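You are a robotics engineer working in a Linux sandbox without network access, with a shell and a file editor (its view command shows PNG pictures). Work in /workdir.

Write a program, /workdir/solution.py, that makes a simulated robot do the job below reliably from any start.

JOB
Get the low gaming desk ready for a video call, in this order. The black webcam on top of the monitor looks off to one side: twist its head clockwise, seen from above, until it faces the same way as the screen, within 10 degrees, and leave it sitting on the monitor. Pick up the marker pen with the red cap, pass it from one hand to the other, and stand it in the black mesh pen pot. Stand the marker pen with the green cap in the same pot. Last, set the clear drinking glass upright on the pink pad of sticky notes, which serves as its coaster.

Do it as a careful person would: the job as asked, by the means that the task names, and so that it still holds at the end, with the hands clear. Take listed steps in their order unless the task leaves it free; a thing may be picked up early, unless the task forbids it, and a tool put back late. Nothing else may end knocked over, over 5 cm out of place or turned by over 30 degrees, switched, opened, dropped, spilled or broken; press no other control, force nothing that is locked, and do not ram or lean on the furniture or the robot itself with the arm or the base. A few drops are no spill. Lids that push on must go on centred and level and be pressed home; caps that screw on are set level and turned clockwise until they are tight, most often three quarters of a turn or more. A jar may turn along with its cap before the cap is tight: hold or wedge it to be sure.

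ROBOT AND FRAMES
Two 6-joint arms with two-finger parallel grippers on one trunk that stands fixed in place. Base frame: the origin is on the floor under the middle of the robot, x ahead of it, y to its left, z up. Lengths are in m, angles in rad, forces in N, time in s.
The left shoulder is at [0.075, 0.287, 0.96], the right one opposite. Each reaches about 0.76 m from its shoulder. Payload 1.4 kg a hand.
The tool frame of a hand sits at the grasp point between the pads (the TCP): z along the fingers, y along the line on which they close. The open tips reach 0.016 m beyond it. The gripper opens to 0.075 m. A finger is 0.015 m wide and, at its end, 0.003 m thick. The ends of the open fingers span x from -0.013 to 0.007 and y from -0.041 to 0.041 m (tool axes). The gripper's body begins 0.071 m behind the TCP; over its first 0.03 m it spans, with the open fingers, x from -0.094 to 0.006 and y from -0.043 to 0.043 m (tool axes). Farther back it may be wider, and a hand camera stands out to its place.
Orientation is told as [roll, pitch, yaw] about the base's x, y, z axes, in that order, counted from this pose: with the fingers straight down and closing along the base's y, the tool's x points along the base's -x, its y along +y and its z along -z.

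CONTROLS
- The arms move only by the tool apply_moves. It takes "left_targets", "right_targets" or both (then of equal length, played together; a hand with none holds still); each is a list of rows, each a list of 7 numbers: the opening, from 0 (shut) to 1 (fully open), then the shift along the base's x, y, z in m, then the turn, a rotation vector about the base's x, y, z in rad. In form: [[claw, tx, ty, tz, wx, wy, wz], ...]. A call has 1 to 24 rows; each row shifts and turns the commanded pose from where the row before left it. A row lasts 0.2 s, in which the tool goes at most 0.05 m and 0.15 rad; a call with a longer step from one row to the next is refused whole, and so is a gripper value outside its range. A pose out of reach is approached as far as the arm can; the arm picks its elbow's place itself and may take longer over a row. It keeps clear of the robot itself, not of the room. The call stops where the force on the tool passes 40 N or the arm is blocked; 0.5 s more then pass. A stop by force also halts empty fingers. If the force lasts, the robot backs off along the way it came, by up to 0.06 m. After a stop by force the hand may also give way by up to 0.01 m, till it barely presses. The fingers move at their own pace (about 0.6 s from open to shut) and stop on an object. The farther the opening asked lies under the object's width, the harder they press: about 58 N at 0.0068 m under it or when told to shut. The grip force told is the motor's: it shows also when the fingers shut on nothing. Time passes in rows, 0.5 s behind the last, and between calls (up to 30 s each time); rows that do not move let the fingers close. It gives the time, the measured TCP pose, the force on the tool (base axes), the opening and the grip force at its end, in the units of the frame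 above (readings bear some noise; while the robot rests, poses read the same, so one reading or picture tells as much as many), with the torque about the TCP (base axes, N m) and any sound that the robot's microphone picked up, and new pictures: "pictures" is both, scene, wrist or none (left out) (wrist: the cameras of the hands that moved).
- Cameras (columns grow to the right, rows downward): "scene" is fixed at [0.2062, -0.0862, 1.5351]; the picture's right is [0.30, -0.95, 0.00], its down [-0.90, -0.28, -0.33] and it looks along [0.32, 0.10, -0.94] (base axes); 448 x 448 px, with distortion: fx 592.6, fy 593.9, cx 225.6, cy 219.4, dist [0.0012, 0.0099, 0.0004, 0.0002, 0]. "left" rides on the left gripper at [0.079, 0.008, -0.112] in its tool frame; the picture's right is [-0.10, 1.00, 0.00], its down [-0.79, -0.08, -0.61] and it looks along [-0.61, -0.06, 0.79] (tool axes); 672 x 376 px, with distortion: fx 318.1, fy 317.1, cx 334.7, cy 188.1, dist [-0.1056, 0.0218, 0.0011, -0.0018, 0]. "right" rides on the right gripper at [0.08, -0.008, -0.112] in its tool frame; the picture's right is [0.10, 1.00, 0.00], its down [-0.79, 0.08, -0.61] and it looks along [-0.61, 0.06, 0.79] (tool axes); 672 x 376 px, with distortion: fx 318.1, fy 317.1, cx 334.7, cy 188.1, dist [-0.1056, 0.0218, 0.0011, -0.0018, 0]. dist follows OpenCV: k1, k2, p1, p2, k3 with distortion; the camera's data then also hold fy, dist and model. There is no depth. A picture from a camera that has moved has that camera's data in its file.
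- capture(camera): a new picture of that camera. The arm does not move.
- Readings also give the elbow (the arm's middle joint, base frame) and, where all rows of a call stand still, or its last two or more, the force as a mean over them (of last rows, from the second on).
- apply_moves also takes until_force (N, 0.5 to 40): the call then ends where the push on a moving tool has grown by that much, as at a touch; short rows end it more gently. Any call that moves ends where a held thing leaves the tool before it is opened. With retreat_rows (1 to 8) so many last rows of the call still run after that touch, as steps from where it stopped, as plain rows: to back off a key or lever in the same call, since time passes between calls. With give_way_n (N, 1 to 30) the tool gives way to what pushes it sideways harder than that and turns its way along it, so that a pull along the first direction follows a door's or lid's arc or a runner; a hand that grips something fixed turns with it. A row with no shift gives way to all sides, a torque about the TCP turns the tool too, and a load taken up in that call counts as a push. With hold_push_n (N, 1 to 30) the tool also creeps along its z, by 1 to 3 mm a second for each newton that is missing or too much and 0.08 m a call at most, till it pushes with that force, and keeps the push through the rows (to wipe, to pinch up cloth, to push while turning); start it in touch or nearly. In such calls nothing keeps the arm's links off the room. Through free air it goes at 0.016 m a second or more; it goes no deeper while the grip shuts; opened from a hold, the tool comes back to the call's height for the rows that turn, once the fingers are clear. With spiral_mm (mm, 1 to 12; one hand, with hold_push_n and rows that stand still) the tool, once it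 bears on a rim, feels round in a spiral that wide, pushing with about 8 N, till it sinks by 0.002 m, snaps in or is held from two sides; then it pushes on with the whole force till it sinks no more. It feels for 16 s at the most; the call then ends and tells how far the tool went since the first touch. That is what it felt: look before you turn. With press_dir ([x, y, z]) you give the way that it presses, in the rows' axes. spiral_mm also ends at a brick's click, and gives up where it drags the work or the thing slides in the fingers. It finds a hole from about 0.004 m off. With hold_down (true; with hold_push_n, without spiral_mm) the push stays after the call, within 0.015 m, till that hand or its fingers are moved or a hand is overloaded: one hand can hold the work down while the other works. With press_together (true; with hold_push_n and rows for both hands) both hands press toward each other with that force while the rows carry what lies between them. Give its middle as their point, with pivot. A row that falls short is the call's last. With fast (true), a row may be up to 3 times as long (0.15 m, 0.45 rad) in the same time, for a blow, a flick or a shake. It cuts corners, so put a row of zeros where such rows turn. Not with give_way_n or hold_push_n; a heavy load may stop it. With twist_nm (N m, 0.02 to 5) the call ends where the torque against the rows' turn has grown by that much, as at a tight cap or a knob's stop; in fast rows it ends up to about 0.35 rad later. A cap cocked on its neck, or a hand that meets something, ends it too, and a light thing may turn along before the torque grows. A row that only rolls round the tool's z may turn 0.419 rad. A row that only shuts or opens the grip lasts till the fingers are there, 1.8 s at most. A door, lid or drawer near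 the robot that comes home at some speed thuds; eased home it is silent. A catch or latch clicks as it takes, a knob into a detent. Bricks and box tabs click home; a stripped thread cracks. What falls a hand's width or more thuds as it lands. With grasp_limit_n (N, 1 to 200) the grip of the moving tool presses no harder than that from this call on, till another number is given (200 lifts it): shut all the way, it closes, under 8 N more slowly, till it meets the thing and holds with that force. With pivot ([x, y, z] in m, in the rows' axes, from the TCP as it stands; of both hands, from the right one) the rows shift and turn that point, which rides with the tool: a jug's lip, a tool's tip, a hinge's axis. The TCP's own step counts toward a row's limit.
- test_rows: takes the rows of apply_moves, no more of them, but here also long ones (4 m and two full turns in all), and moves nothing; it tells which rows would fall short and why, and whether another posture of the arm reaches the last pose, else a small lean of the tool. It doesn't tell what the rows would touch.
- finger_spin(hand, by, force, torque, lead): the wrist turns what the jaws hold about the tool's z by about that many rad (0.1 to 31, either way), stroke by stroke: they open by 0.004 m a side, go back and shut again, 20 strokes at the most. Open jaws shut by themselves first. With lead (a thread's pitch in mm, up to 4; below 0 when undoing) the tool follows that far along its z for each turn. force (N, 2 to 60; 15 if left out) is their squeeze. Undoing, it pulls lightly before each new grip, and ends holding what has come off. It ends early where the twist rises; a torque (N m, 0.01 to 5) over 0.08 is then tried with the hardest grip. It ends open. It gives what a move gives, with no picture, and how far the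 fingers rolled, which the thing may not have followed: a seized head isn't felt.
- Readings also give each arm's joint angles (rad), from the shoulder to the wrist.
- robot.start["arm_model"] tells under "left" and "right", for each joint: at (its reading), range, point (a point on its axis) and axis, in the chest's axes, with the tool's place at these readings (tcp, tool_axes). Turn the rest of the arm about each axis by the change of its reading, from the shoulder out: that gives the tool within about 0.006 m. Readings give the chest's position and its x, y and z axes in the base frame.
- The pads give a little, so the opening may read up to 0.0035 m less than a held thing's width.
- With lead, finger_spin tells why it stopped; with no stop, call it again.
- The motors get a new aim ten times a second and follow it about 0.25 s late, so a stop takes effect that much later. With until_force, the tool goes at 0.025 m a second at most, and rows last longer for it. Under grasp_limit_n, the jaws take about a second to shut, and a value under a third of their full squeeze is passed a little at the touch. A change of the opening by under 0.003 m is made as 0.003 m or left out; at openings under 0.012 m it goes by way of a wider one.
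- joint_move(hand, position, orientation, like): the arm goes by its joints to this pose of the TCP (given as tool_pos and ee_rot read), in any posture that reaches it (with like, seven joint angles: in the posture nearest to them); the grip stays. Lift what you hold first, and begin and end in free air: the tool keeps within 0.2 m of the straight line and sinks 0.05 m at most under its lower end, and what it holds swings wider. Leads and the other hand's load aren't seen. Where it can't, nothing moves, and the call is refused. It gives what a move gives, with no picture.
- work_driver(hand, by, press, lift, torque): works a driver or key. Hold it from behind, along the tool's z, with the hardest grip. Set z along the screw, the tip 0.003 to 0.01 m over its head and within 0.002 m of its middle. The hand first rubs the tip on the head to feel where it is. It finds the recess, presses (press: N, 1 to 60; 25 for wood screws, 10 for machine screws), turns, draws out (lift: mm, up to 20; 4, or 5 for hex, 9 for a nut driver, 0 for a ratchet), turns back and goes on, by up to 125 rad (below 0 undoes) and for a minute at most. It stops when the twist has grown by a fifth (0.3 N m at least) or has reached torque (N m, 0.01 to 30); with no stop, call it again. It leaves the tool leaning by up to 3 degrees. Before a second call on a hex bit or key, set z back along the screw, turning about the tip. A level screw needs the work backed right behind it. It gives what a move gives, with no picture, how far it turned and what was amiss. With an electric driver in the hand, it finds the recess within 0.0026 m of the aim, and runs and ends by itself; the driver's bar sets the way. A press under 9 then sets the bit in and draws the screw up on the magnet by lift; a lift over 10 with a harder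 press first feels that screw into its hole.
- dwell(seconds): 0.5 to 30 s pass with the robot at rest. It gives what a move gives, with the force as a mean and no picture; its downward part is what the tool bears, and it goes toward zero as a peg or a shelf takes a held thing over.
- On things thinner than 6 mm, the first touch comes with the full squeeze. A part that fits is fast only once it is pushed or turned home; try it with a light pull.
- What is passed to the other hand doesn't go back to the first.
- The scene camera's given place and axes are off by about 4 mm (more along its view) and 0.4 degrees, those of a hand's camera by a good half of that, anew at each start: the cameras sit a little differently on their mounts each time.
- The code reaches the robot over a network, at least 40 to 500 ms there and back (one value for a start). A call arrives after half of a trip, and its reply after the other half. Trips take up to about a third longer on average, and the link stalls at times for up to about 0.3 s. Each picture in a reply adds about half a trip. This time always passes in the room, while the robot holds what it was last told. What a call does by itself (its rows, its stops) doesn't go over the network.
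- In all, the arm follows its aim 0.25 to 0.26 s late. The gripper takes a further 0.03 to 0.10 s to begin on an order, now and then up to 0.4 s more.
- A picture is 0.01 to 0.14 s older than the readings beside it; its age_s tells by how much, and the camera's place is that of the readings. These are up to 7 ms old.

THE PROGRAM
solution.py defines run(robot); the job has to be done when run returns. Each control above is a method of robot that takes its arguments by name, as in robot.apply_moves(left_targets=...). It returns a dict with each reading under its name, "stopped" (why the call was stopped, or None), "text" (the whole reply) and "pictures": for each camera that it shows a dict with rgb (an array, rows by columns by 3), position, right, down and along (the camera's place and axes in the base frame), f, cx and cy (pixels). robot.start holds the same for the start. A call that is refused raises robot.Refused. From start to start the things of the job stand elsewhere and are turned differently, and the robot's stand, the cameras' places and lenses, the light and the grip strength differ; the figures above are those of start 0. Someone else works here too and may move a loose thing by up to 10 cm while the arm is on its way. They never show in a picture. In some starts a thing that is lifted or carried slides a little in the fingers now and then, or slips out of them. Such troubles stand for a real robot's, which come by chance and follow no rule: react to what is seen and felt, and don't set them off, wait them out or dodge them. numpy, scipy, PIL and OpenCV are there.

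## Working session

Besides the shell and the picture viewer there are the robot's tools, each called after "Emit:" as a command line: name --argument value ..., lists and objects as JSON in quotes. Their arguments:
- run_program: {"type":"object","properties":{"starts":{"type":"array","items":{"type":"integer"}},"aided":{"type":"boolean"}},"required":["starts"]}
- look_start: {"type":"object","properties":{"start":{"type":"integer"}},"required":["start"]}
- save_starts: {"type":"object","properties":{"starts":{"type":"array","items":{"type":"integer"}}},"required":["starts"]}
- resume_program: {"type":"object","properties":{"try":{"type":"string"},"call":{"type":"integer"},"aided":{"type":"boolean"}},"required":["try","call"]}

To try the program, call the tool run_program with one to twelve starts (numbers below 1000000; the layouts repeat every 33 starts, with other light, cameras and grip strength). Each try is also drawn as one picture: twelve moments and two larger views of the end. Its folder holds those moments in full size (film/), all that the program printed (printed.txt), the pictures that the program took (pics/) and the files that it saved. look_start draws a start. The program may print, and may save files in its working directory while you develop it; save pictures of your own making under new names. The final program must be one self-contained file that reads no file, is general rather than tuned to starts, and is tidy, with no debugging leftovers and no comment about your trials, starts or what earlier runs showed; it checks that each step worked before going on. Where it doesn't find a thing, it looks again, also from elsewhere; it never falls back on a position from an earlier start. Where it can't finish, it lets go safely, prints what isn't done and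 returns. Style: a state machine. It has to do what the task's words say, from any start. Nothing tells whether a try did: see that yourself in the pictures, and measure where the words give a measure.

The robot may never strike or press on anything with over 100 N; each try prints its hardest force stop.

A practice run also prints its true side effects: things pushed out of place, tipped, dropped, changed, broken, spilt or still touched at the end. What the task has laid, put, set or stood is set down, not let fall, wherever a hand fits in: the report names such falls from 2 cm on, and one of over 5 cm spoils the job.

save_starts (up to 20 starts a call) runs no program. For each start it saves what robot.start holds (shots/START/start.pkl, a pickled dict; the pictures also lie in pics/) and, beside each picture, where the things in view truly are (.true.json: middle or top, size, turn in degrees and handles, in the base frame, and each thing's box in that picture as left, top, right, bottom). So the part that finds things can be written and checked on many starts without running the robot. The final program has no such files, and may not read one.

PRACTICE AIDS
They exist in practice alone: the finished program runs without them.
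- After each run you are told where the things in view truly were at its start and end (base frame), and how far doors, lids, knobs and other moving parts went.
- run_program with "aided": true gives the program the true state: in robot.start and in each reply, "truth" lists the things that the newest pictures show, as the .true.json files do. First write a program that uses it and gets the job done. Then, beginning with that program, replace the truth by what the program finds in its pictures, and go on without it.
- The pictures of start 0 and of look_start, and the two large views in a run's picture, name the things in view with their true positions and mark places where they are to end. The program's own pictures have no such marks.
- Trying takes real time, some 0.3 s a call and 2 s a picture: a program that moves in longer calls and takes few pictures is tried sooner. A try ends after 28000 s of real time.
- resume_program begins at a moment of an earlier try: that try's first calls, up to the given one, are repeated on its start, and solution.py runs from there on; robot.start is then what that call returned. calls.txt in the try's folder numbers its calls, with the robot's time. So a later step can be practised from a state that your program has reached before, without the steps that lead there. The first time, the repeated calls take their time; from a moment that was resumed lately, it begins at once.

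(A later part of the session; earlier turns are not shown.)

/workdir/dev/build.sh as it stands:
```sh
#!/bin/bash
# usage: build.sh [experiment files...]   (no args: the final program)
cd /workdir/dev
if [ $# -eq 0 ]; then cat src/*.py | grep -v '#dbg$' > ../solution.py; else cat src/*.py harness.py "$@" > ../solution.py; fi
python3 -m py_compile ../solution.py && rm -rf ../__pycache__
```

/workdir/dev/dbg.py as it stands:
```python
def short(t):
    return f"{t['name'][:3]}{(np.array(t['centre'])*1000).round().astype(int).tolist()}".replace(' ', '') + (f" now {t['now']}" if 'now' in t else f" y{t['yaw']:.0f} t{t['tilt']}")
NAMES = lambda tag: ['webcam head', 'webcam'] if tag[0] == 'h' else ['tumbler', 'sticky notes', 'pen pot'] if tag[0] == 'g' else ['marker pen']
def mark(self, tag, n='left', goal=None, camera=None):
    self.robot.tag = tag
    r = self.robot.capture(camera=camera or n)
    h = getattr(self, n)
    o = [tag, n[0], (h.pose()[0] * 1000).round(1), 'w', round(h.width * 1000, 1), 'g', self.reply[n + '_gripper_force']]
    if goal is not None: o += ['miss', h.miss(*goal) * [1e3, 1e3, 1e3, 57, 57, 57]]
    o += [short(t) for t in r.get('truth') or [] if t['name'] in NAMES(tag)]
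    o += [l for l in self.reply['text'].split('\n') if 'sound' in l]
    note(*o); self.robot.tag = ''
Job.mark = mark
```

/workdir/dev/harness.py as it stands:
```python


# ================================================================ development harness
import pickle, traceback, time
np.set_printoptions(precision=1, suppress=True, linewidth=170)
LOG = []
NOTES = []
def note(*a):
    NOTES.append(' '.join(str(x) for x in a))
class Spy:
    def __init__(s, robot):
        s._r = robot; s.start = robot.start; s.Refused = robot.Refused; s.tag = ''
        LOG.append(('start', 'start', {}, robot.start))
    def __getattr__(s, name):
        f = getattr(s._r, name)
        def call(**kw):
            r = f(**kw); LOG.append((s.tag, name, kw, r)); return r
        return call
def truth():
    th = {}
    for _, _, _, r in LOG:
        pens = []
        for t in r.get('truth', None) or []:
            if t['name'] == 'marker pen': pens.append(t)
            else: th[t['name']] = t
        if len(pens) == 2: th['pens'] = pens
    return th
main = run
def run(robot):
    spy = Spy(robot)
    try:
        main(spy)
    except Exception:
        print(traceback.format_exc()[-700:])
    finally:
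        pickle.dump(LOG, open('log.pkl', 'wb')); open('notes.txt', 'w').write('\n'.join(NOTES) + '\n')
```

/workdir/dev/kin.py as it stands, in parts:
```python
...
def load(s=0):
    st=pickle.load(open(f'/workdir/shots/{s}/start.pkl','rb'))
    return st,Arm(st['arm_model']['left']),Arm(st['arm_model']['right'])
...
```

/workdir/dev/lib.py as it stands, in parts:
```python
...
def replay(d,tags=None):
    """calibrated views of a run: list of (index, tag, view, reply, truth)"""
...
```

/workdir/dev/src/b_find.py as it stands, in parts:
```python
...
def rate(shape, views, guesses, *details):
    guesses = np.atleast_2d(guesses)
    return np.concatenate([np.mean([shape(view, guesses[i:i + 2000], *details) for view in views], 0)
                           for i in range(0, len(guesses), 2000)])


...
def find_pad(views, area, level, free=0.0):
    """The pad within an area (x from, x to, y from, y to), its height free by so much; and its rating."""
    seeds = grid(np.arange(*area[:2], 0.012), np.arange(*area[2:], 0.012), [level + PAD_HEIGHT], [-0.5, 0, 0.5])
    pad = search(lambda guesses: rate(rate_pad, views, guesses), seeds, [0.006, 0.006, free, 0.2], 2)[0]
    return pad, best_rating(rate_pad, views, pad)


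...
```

View /workdir/runs/019_start21/film.png

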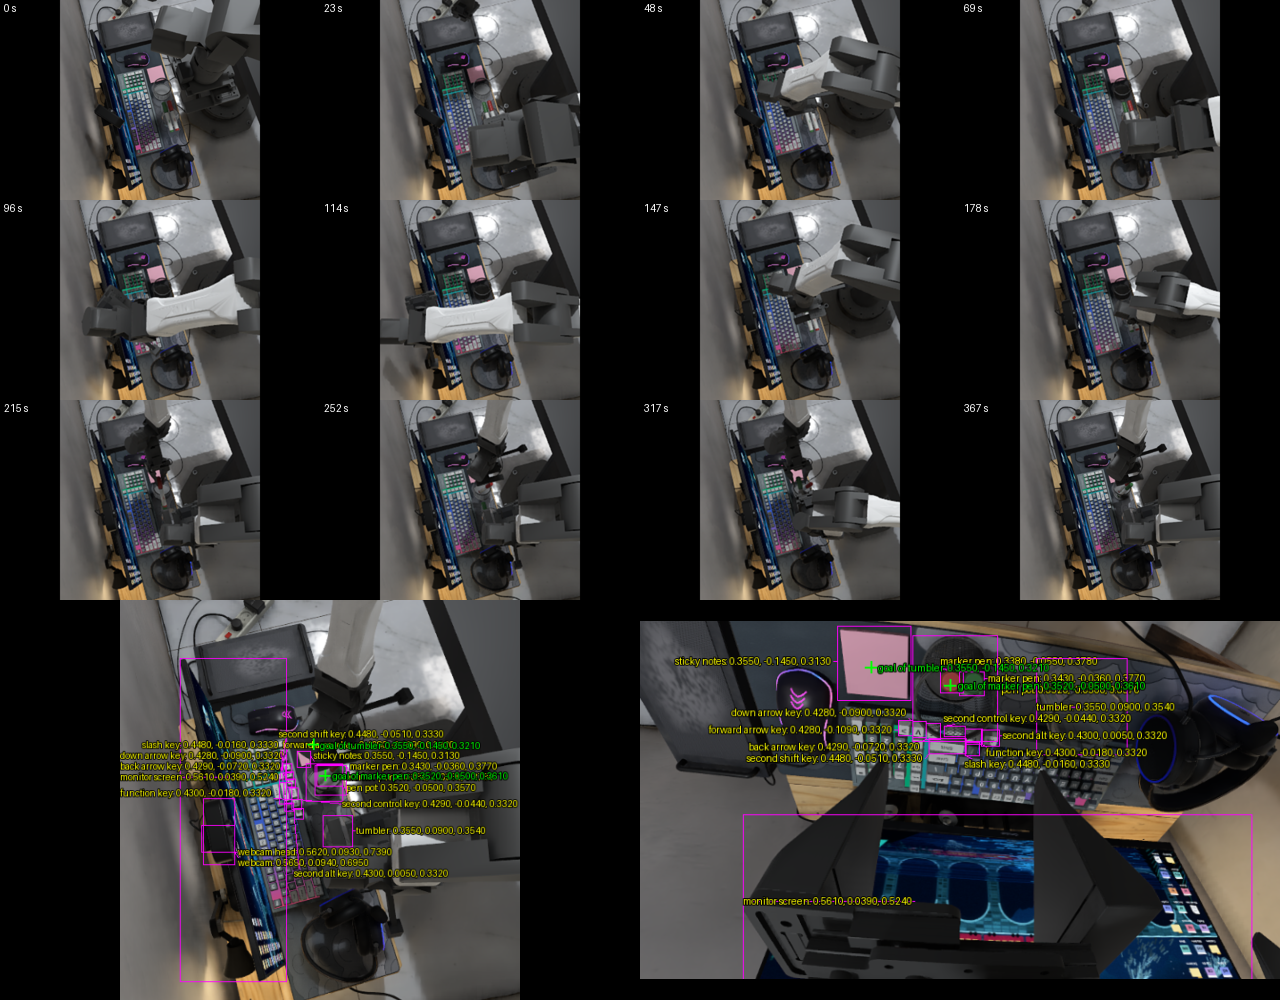

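```bash
cd /workdir; cat runs/019_start14/notes.txt | cut -c1-220; sed -n 30,75p runs/019_start21/calls.txt | tr '\n' ';'
```

```text
== survey call 1
survey [477.4  39.9 528.4] [ 277.7 -151.5  322.5] 0.95 [278.7 -57.  408.2] 0.62 [285.5  82.6 402.2] [274.7  83.5 410.6] [298.7  83.2 410.2]
== find_webcam call 36
head [499.9  84.2 735.7] 38.4 [0.68, 0.84]
head l [408.3  29.6 848.3] w 75.0 g 0.3 web[513,96,739] now 40.0 web[519,96,695] y-90 t3
== twist_webcam call 41
head [502.3  83.5 734.4] 38.5 [0.61, 0.8, 0.4, 0.33]
hgrip l [503.   82.5 739.6] w 26.8 g 15.7 miss [-2.3 -0.2 -1.2 -0.   0.3  0. ] web[512,95,739] now 39.4 web[520,96,695] y-90 t2
== find_webcam call 55
head [500.7  83.7 735.5] -1.6 [0.81, 0.87]
head l [407.   30.6 852.7] w 74.8 g 0.0 web[513,95,739] now -0.9 web[519,95,695] y-90 t3
== find_pen call 60
seek pen [276.5  84.4 410.9] [ -1.5 -57.3  -0.2] 1.06
== pick_pen call 66
near [ 276.6   84.2  410.9  -32.3 -999.5   -3.6] [1.0]
near [ 276.6   84.   410.9  -34.2 -999.4   -3.8] [0.88]
at l [274.7  88.4 417.6] w 24.0 g 0.1 miss [ 0.   0.7  0.3  0.2 -0.3  0.1] mar[293,90,409] y-90 t0 mar[317,90,409] y-90 t0
up l [275.5  90.9 457. ] w 15.8 g 27.4 mar[290,91,448] y-90 t5 mar[317,90,409] y-90 t0
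== pass_pen call 81
hold [ -1.2   0.    7.7 -64.9] -> [ -2.2   0.4   8.1 -65.2] [0.49, 0.28, 0.8]
take r [343.4 -24.  577.6] w 39.6 g 0.1 miss [-0.2 -1.1 -0.6 -0.3  0.1 -0.1] mar[360,17,544] y-89 t45 mar[317,90,409] y-90 t0
taken r [342.2 -23.9 576. ] w 19.4 g 26.7 mar[361,18,543] y-89 t45 mar[317,90,409] y-90 t0
== stand_pen call 94
way [-30.  11.   4.   3.] room [54.9, 19.2, 16.6, 17.0, 13.8, 13.4]
hold [  13.     0.    44.2 -164.8] -> [  12.5   -0.8   45.9 -164.6] [0.74, 0.77]
pot [278.3 -55.4 408.2] 0.67
way [-30.  11.   8. -12.] room [55.1, 18.5, 14.1, 14.4, 12.5, 9.0]
in r [259.8 -60.5 432.5] w 19.4 g 26.7 miss [ 0.7  0.2 -0.4  0.2 -0.   0.1] mar[291,-57,385] y156 t78 mar[317,90,409] y-90 t0
== check_pen call 112
check [278.3 -56.4 408.2] 0.53 [ 270.2  -43.6  382.4 -109.2  373.6  921.1] 0.78 1.0
checked r [238.6 -55.8 578.7] w 75.0 g 0.0 mar[295,-37,377] y110 t75 mar[317,90,409] y-90 t0
== find_pen call 119
seek pen [300.1  82.7 408.5] [ -1.6 -57.3  -1.4] 1.01
== pick_pen call 126
near [ 299.9   81.6  408.5  -32.8 -999.1  -26.2] [1.0]
near [ 300.    81.5  408.5  -32.3 -999.1  -27.6] [0.92]
at l [300.9  86.1 415.5] w 35.0 g 0.1 miss [-0.7  0.4  0.1  0.1  0.1  0.2] mar[295,-37,377] y110 t75 mar[317,90,409] y-90 t0
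up l [300.8  86.  455.1] w 15.8 g 26.3 mar[295,-37,377] y110 t75 mar[317,89,449] y-90 t2
== pass_pen call 139
hold [ -1.7   0.    8.4 -63.5] -> [ -3.7   0.3   8.  -65.6] [0.44, 0.26, 0.74]
take r [345.  -22.6 580.3] w 40.0 g 0.1 miss [-0.7 -0.5 -0.5  0.   0.3 -0.1] mar[295,-37,377] y110 t75 mar[361,20,545] y-89 t47
taken r [343.4 -22.5 578.7] w 19.1 g 26.3 mar[295,-37,377] y110 t75 mar[362,20,545] y-89 t47
== stand_pen call 152
way [-30.  11.  20.  15.] room [24.4, 8.3, 5.1, 5.2, 3.8, 3.8]
hold [  10.9    0.    44.7 -165.3] -> [  12.2   -1.    47.7 -165.1] [0.69, 0.7]
pot [278.  -54.1 408.2] 0.62
way [-30.  11.  20.  15.] room [24.4, 8.3, 5.1, 5.2, 3.8, 3.8]
in r [283.5 -42.3 433.9] w 19.1 g 25.4 miss [-0.1  0.3 -0.2  0.1 -0.  -0. ] mar[295,-37,377] y110 t75 mar[315,-38,386] y156 t78
== check_pen call 169
check [277.8 -57.2 408.2] 0.49 [ 285.   -49.4  385.8 -233.8   46.5  971.2] 0.57 1.0
checked r [236.7 -58.4 577. ] w 74.8 g 0.0 mar[294,-37,377] y112 t74 mar[310,-41,380] y171 t75
== find_glass call 176
seek glass [285.6  81.9 402.2] [] 0.68
seek pad [ 277.3 -153.   320.2] [-1.8] 0.93
gfound r [ 225.  -201.1  608.1] w 74.8 g 0.0 pen[302,-50,357] y-90 t0 tum[305,90,354] y-90 t0 sti[305,-145,313] y-90 t0
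== pick_glass call 191
plan left [ 0. 30.  0.] [285.6  34.8 402.2] [ 0. 30.  0.]
near [283.9  82.6 402.2] 0.53
gat l [279.4 119.5 395.2] w 15.8 g 0.1 miss [ 0.5  0.6  0.   0.3 -0.1  0.2] pen[302,-50,357] y-90 t0 tum[305,90,354] y-90 t0 sti[305,-145,313] y-90 t0
ggrip l [280.3 118.7 395.6] w 5.1 g 28.0 miss [-0.4  1.4 -0.4  0.4  0.2  0.1] pen[302,-50,357] y-90 t0 tum[302,90,355] y-95 t0 sti[305,-145,313] y-90 t0
gup l [280.1 119.8 414.9] w 5.1 g 28.5 miss [-0.2  0.2  0.4  0.3  0.4 -0. ] pen[302,-50,357] y-90 t0 tum[302,91,373] y-95 t0 sti[305,-145,313] y-90 t0
== set_glass call 285
ghover l [283.7  69.9 416.3] w 5.1 g 28.6 miss [-2.1  2.4 -1.1  0.2  0.3  0.2] pen[302,-50,357] y-90 t0 tum[304,44,374] y-95 t0 sti[305,-145,313] y-90 t0
glow l [283.1  72.  407.1] w 5.1 g 28.4 miss [-1.4  0.4  0.1  0.1  0.1  0. ] pen[302,-50,357] y-90 t0 tum[303,45,365] y-95 t0 sti[305,-145,313] y-90 t0
gdown l [282.1  71.7 396.3] w 5.1 g 28.5 miss [-0.5  0.6 -1.1  0.2  0.2 -0. ] pen[302,-50,357] y-90 t0 tum[303,45,355] y-95 t0 sti[305,-145,313] y-90 t0
grest l [281.   73.8 395.2] w 5.1 g 28.1 miss [ 0.7 -1.4  0.  -0.4 -0.1  0. ] pen[302,-50,357] y-90 t0 tum[303,45,354] y-95 t0 sti[305,-145,313] y-90 t0
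gout l [271.6  73.8 493. ] w 16.1 g 0.0 pen[302,-50,357] y-90 t0 tum[302,45,354] y-95 t0 sti[305,-145,313] y-90 t0
== find_glass call 297
seek glass [282.2  37.4 402.2] [] 0.63
seek pad [ 277.7 -153.3  320.2] [-1.9] 0.93
gfound r [ 224.3 -203.2  607.9] w 74.8 g 0.1 pen[302,-50,357] y-90 t0 tum[302,45,354] y-95 t0 sti[305,-145,313] y-90 t0
== pick_glass call 311
plan right [45. 20.  0.] [ 277.7 -153.3  412.2] [ 0. 20.  0.]
near [282.1  37.4 402.2] 0.48
gat r [306.    7.7 395.2] w 15.8 g 0.0 miss [-0.2  0.4  0.   0.   0.  -0.1] pen[302,-50,357] y-90 t0 tum[302,45,354] y-95 t0 sti[305,-145,313] y-90 t0
ggrip r [305.4   7.4 394.6] w 5.1 g 29.2 miss [ 0.4  0.7  0.6 -0.1 -0.3 -0.2] pen[302,-50,357] y-90 t0 tum[302,45,355] y-95 t0 sti[305,-145,313] y-90 t0
gup r [307.5   9.3 413.9] w 5.1 g 29.5 miss [-1.7 -1.2  1.3 -0.6  0.3  0.1] pen[302,-50,357] y-90 t0 tum[302,46,372] y-95 t0 sti[305,-145,313] y-90 t0
== set_glass call 326
ghover r [ 276.4 -188.2  426.4] w 5.1 g 29.7 miss [-2.7 -2.6 -1.1 -0.3  0.8  0.2] pen[302,-50,357] y-90 t0 tum[310,-141,386] y-140 t1 sti[305,-145,313] y-90 t0
glow r [ 273.2 -190.7  416.7] w 5.1 g 29.4 miss [ 0.5 -0.1  0.5 -0.1 -0.   0.2] pen[302,-50,357] y-90 t0 tum[306,-144,375] y-140 t1 sti[305,-145,313] y-90 t0
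gdown r [ 275.1 -190.5  406. ] w 5.1 g 29.2 miss [-1.4 -0.3 -0.8  0.2  0.2  0.1] pen[302,-50,357] y-90 t0 tum[307,-145,365] y-140 t0 sti[305,-145,313] y-90 t0
grest r [ 274.6 -190.4  405.1] w 5.1 g 29.2 miss [-0.9 -0.4  0.1  0.1 -0.1  0.1] pen[302,-50,357] y-90 t0 tum[307,-145,364] y-140 t0 sti[305,-145,313] y-90 t0
gout r [ 263.1 -193.2  504.3] w 16.1 g 0.1 pen[302,-50,357] y-90 t0 tum[307,-144,364] y-140 t0 sti[305,-145,313] y-90 t0
== find_glass call 339
seek glass [ 281.2 -152.1  412.2] [] 0.66
seek pad [ 278.5 -153.9  320.2] [-1.7] 0.77
gfound r [ 226.8 -204.4  608. ] w 75.0 g 0.1 pen[302,-50,357] y-90 t0 tum[307,-144,364] y-140 t0 sti[305,-145,313] y-90 t0
== withdraw call 352
30 56.3 s capture;31 59.6 s apply_moves;32 59.7 s capture;33 63.3 s apply_moves;34 63.4 s capture;35 68.5 s apply_moves;36 84.9 s apply_moves;37 85.0 s capture;38 87.7 s apply_moves;39 87.8 s capture;40 90.1 s capture;41 93.2 s apply_moves;42 93.3 s capture;43 95.9 s apply_moves;44 96.0 s capture;45 99.2 s apply_moves;46 101.7 s apply_moves;47 102.9 s apply_moves;48 107.1 s apply_moves;49 107.2 s capture;50 110.5 s apply_moves;51 113.5 s apply_moves;52 115.3 s apply_moves;53 119.5 s apply_moves;54 123.7 s apply_moves;55 127.6 s apply_moves;56 127.7 s capture;57 127.9 s capture;58 128.1 s capture;59 129.5 s apply_moves;60 130.8 s apply_moves;61 133.6 s apply_moves;62 136.6 s apply_moves;63 136.7 s capture;64 139.4 s apply_moves;65 139.5 s capture;66 141.5 s capture;67 141.7 s test_rows;68 146.6 s apply_moves;69 146.7 s capture;70 147.7 s test_rows;71 150.6 s apply_moves;72 150.7 s capture;73 158.0 s apply_moves;74 161.9 s apply_moves;75 162.0 s capture;
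```

```bash
cd /workdir/runs/019_start21/pics; ls | sed -n 38,62p | tr '\n' ' '; python3 - <<'E'
import glob,json,cv2,numpy as np
fs=sorted(glob.glob('*.png'))
print(fs[19:30])
E
```

```text
043_left.png 048_left.json 048_left.png 050_left.json 050_left.png 051_left.json 051_left.png 054_left.json 054_left.png 057_left.json 057_left.png 064_left.json 064_left.png 073_left.json 073_left.png 074_right.json 074_right.png 075_scene.json 075_scene.png 081_left.json 081_left.png 083_left.json 083_left.png 084_left.json 084_left.png ['048_left.png', '050_left.png', '051_left.png', '054_left.png', '057_left.png', '064_left.png', '073_left.png', '074_right.png', '075_scene.png', '081_left.png', '083_left.png']
```

```bash
cd /workdir/runs/019_start21/pics; python3 - <<'E'
import cv2,numpy as np,json
ims=[cv2.imread(f) for f in ['064_left.png','073_left.png','075_scene.png']]
ims[2]=cv2.resize(ims[2],(376,376))
cv2.imwrite('/workdir/dev/a.png',(255*(np.hstack(ims)/255)**0.7).astype(np.uint8))
for f in ['064_left','073_left']: d=json.load(open(f+'.json')); print({k:d[k] for k in d if k in('position','along','right')})
E
cd /workdir; grep -h "^head l\|^hgrip" runs/019_*/notes.txt | cut -c1-150 | head -40
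```

```text
{'position': [0.4895, 0.2007, 0.7796], 'right': [0.8136, 0.5809, 0.0246], 'along': [0.5644, -0.779, -0.2732]}
{'position': [0.3296, 0.214, 0.9021], 'right': [0.4948, 0.8673, 0.0555], 'along': [0.7955, -0.4263, -0.4307]}
head l [408.7  28.8 851.8] w 75.0 g 0.1 web[513,-4,739] now 40.0 web[519,-4,695] y-90 t3
hgrip l [500.  -13.2 740.5] w 26.9 g 14.0 miss [-0.5 -0.3  1.3  0.2  0.1  0.2] web[511,-6,739] now 40.1 web[519,-5,695] y-89 t2
head l [410.3  30.2 850.1] w 74.5 g 0.0 web[513,-7,739] now -1.5 web[519,-7,695] y-91 t3
head l [408.3  29.6 848.3] w 75.0 g 0.3 web[513,96,739] now 40.0 web[519,96,695] y-90 t3
hgrip l [503.   82.5 739.6] w 26.8 g 15.7 miss [-2.3 -0.2 -1.2 -0.   0.3  0. ] web[512,95,739] now 39.4 web[520,96,695] y-90 t2
head l [407.   30.6 852.7] w 74.8 g 0.0 web[513,95,739] now -0.9 web[519,95,695] y-90 t3
head l [433.9  29.5 850.3] w 75.0 g 0.1 web[563,96,739] now 40.0 web[569,96,695] y-90 t3
hgrip l [544.9  99.  740.5] w 26.7 g 11.9 miss [ 0.   0.9 -0.1 -0.   0.   0.3] web[562,95,739] now 39.6 web[569,95,695] y-90 t2
head l [432.6  31.3 849.8] w 75.0 g 0.0 web[562,94,739] now 0.7 web[569,94,695] y-92 t2
head l [445.   30.6 850.8] w 75.0 g 0.1 web[563,46,739] now 40.0 web[569,46,695] y-90 t3
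hgrip l [555.3  53.1 741.8] w 26.7 g 12.6 miss [-0.3  0.8 -0.6 -0.1 -0.1 -0.5] web[562,45,739] now 40.1 web[569,45,695] y-89 t3
head l [442.2  31.  852.4] w 75.0 g 0.1 web[563,44,739] now -1.4 web[569,44,695] y-90 t3
head l [436.8  30.  849.4] w 74.6 g 0.1 web[563,96,739] now 40.0 web[569,96,695] y-90 t3
hgrip l [552.   88.9 736.2] w 26.9 g 10.7 miss [ 1.3 -0.5  1.4 -0.3 -0.2 -0.2] web[561,95,739] now 38.9 web[569,95,695] y-90 t2
head l [436.5  30.7 853.2] w 74.6 g 0.0 web[562,93,739] now 0.1 web[569,93,695] y-92 t2
head l [433.3  30.  849. ] w 74.8 g 0.0 web[563,46,739] now 40.0 web[569,46,695] y-90 t3
hgrip l [552.6  57.2 735.4] w 27.0 g 11.8 miss [-1.8  2.2 -0.3 -0.1  0.4 -0.2] web[562,45,739] now 39.6 web[569,46,695] y-89 t2
head l [433.9  29.6 852.2] w 75.0 g 0.1 web[562,45,739] now -1.0 web[569,45,695] y-91 t2
head l [410.   29.1 851.2] w 75.0 g 0.1 web[513,46,739] now 40.0 web[519,46,695] y-90 t3
hgrip l [500.5  48.9 740. ] w 26.8 g 11.9 miss [ 0.6 -0.3 -0.2 -0.4 -0.3 -0.2] web[511,44,739] now 39.0 web[519,44,695] y-90 t2
head l [409.7  31.6 856.3] w 74.6 g 0.0 web[512,43,739] now 0.0 web[519,43,695] y-92 t2
head l [408.7  30.6 848.6] w 75.0 g 0.0 web[513,46,739] now 40.0 web[519,46,695] y-90 t3
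hgrip l [506.6  33.4 736. ] w 26.8 g 16.5 miss [-0.2  0.3  0.4 -0.1  0.3  0.2] web[513,46,740] now 39.0 web[520,46,695] y-89 t2
head l [408.5  30.2 853.1] w 74.8 g 0.1 web[513,45,739] now -0.5 web[519,45,695] y-90 t3
head l [408.2  31.3 848.9] w 75.0 g 0.1 web[513,-4,739] now 40.0 web[519,-4,695] y-90 t3
hgrip l [509.9 -16.4 735.5] w 26.7 g 16.4 miss [ 2.5 -1.3  2.2 -0.5 -0.5 -0.4] web[511,-5,740] now 40.7 web[519,-5,695] y-90 t1
head l [406.7  31.8 848.5] w 74.8 g 0.1 web[511,-7,739] now 0.5 web[518,-7,695] y-90 t2
head l [409.5  30.3 850.4] w 74.5 g 0.0 web[513,-4,739] now 40.0 web[519,-4,695] y-90 t3
hgrip l [504.1  -0.9 739.2] w 26.7 g 13.1 miss [ 1.4 -1.1  1.2 -0.6 -0.2  0.1] web[512,-5,739] now 39.7 web[519,-5,695] y-89 t2
head l [408.9  29.2 853. ] w 74.5 g 0.1 web[512,-7,739] now 0.2 web[519,-7,695] y-92 t2
```

View /workdir/dev/a.png

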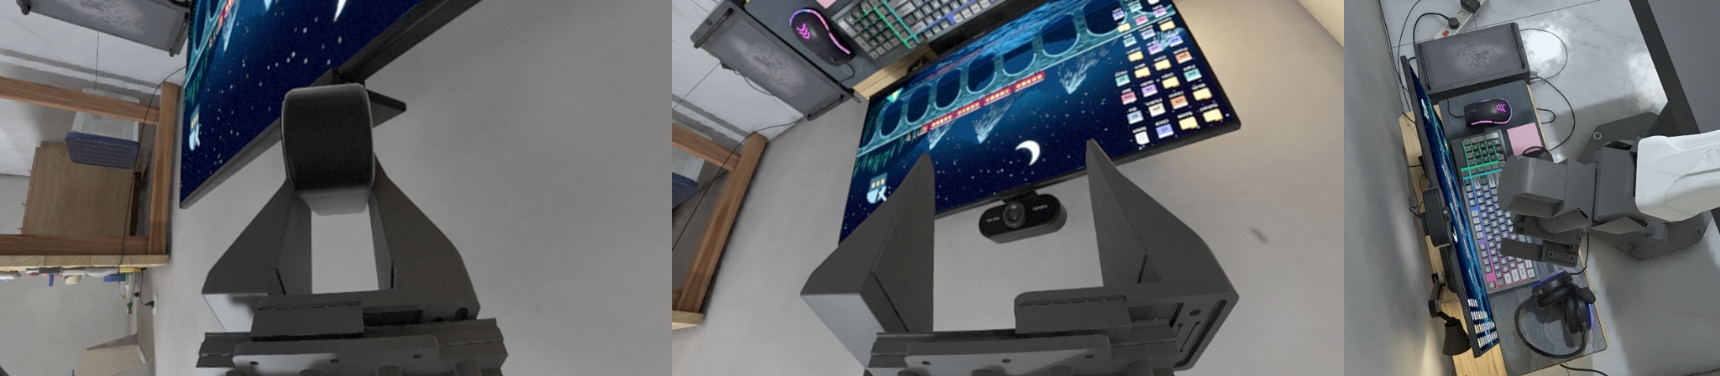

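```bash
cd /workdir/dev; cp -r src src_019; cat ed.py; cat > t11.py <<'E'
exec(open('lib.py').read())
import re
ims=[]
for d in ['019_start4','019_start14','019_start20','019_start15']:
    out,arms,cal=replay(d,['ghover','glow'])
    n=open(f'/workdir/runs/{d}/notes.txt').read()
    pad=np.array([float(x) for x in re.findall(r'seek pad \[(.*?)\]',n)[-2].split()])/1000
    for i,tag,v,last,tr in out:
        if tag=='ghover' and v.arm.name=='right':
            g=np.r_[pad,-0.03]
            f,s=find_pad([v],(pad[0]-.02,pad[0]+.02,pad[1]-.02,pad[1]+.02),pad[2]-0.01)
            print(d,tag,rate(rate_pad,[v],g).round(2).tolist(),(f[:3]-pad)*1000,round(s,2), [round(float(rate(rate_pad,[v],g+np.r_[o,0,0])[0]),2) for o in ([.02,0],[-.02,0],[0,.02],[0,-.02])])
            ims.append(v.rgb[:,:,::-1])
cv2.imwrite('a.png',np.vstack([np.hstack(ims[:2]),np.hstack(ims[2:4])]))
E
python3 t11.py
```

```text
class Ed:
    def __init__(s,f): s.f='/workdir/dev/src/'+f; s.s=open(s.f).read()
    def sub(s,a,b):
        assert s.s.count(a)==1,(a,s.s.count(a)); s.s=s.s.replace(a,b); s.save()
    def between(s,a,b,new):
        assert s.s.count(a)==1,(a,s.s.count(a)); i=s.s.index(a); j=s.s.index(b,i) if b else len(s.s); s.s=s.s[:i]+new+s.s[j:]; s.save()
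    def save(s): open(s.f,'w').write(s.s)
A,B,C,D=Ed('a_core.py'),Ed('b_find.py'),Ed('c_move.py'),Ed('d_job.py')
019_start4 ghover [0.15] [4.7 2.8 0. ] 0.43 [0.24, 0.05, 0.09, 0.05]
019_start14 ghover [0.39] [2.8 1.5 0. ] 0.57 [0.38, 0.16, 0.16, 0.13]
019_start20 ghover [0.47] [ 1.8 -0.2  0. ] 0.54 [0.33, 0.2, 0.17, 0.21]
019_start15 ghover [0.26] [3.2 0.5 0. ] 0.45 [0.33, 0.13, 0.07, 0.08]
```

View /workdir/dev/a.png

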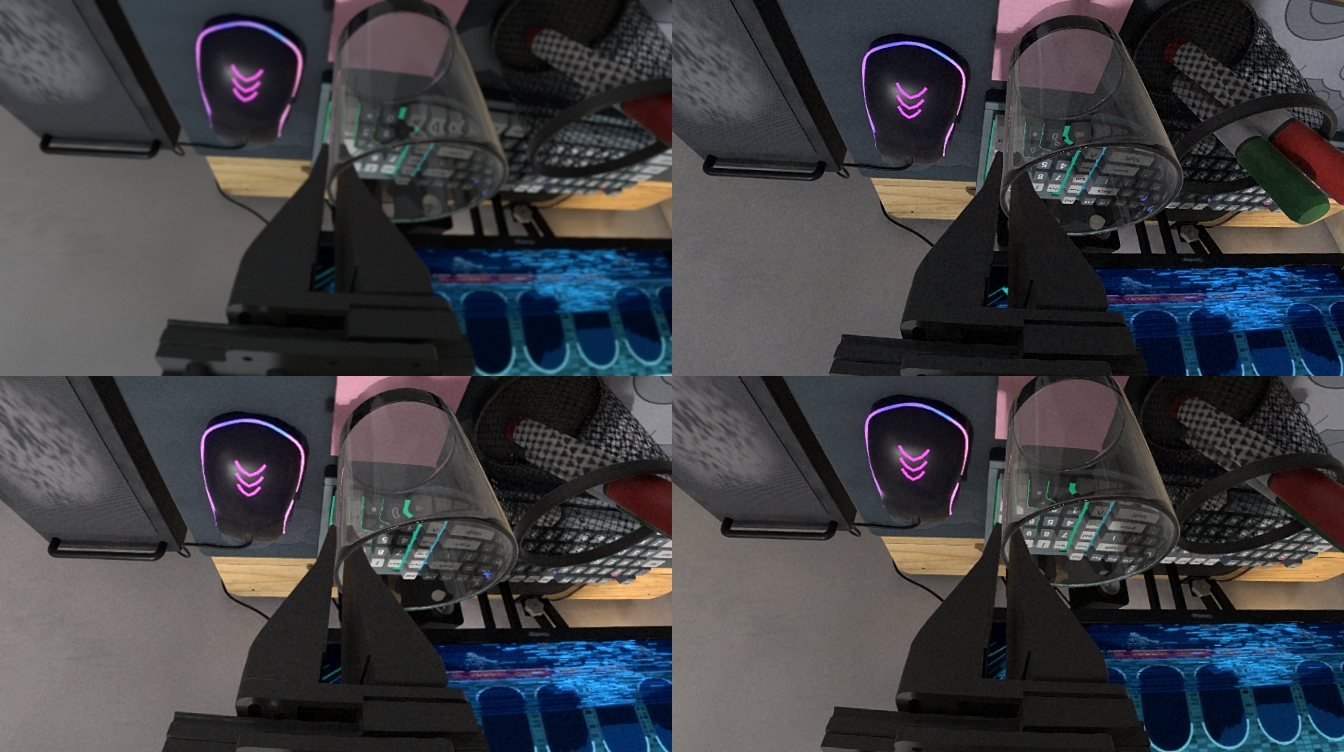

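```bash
cd /workdir/dev; ./build.sh dbg.py; rm -rf /tmp/rp_*; rm -f /workdir/runs/00[0-9]_*/log.pkl
```

```text
(no output)
```

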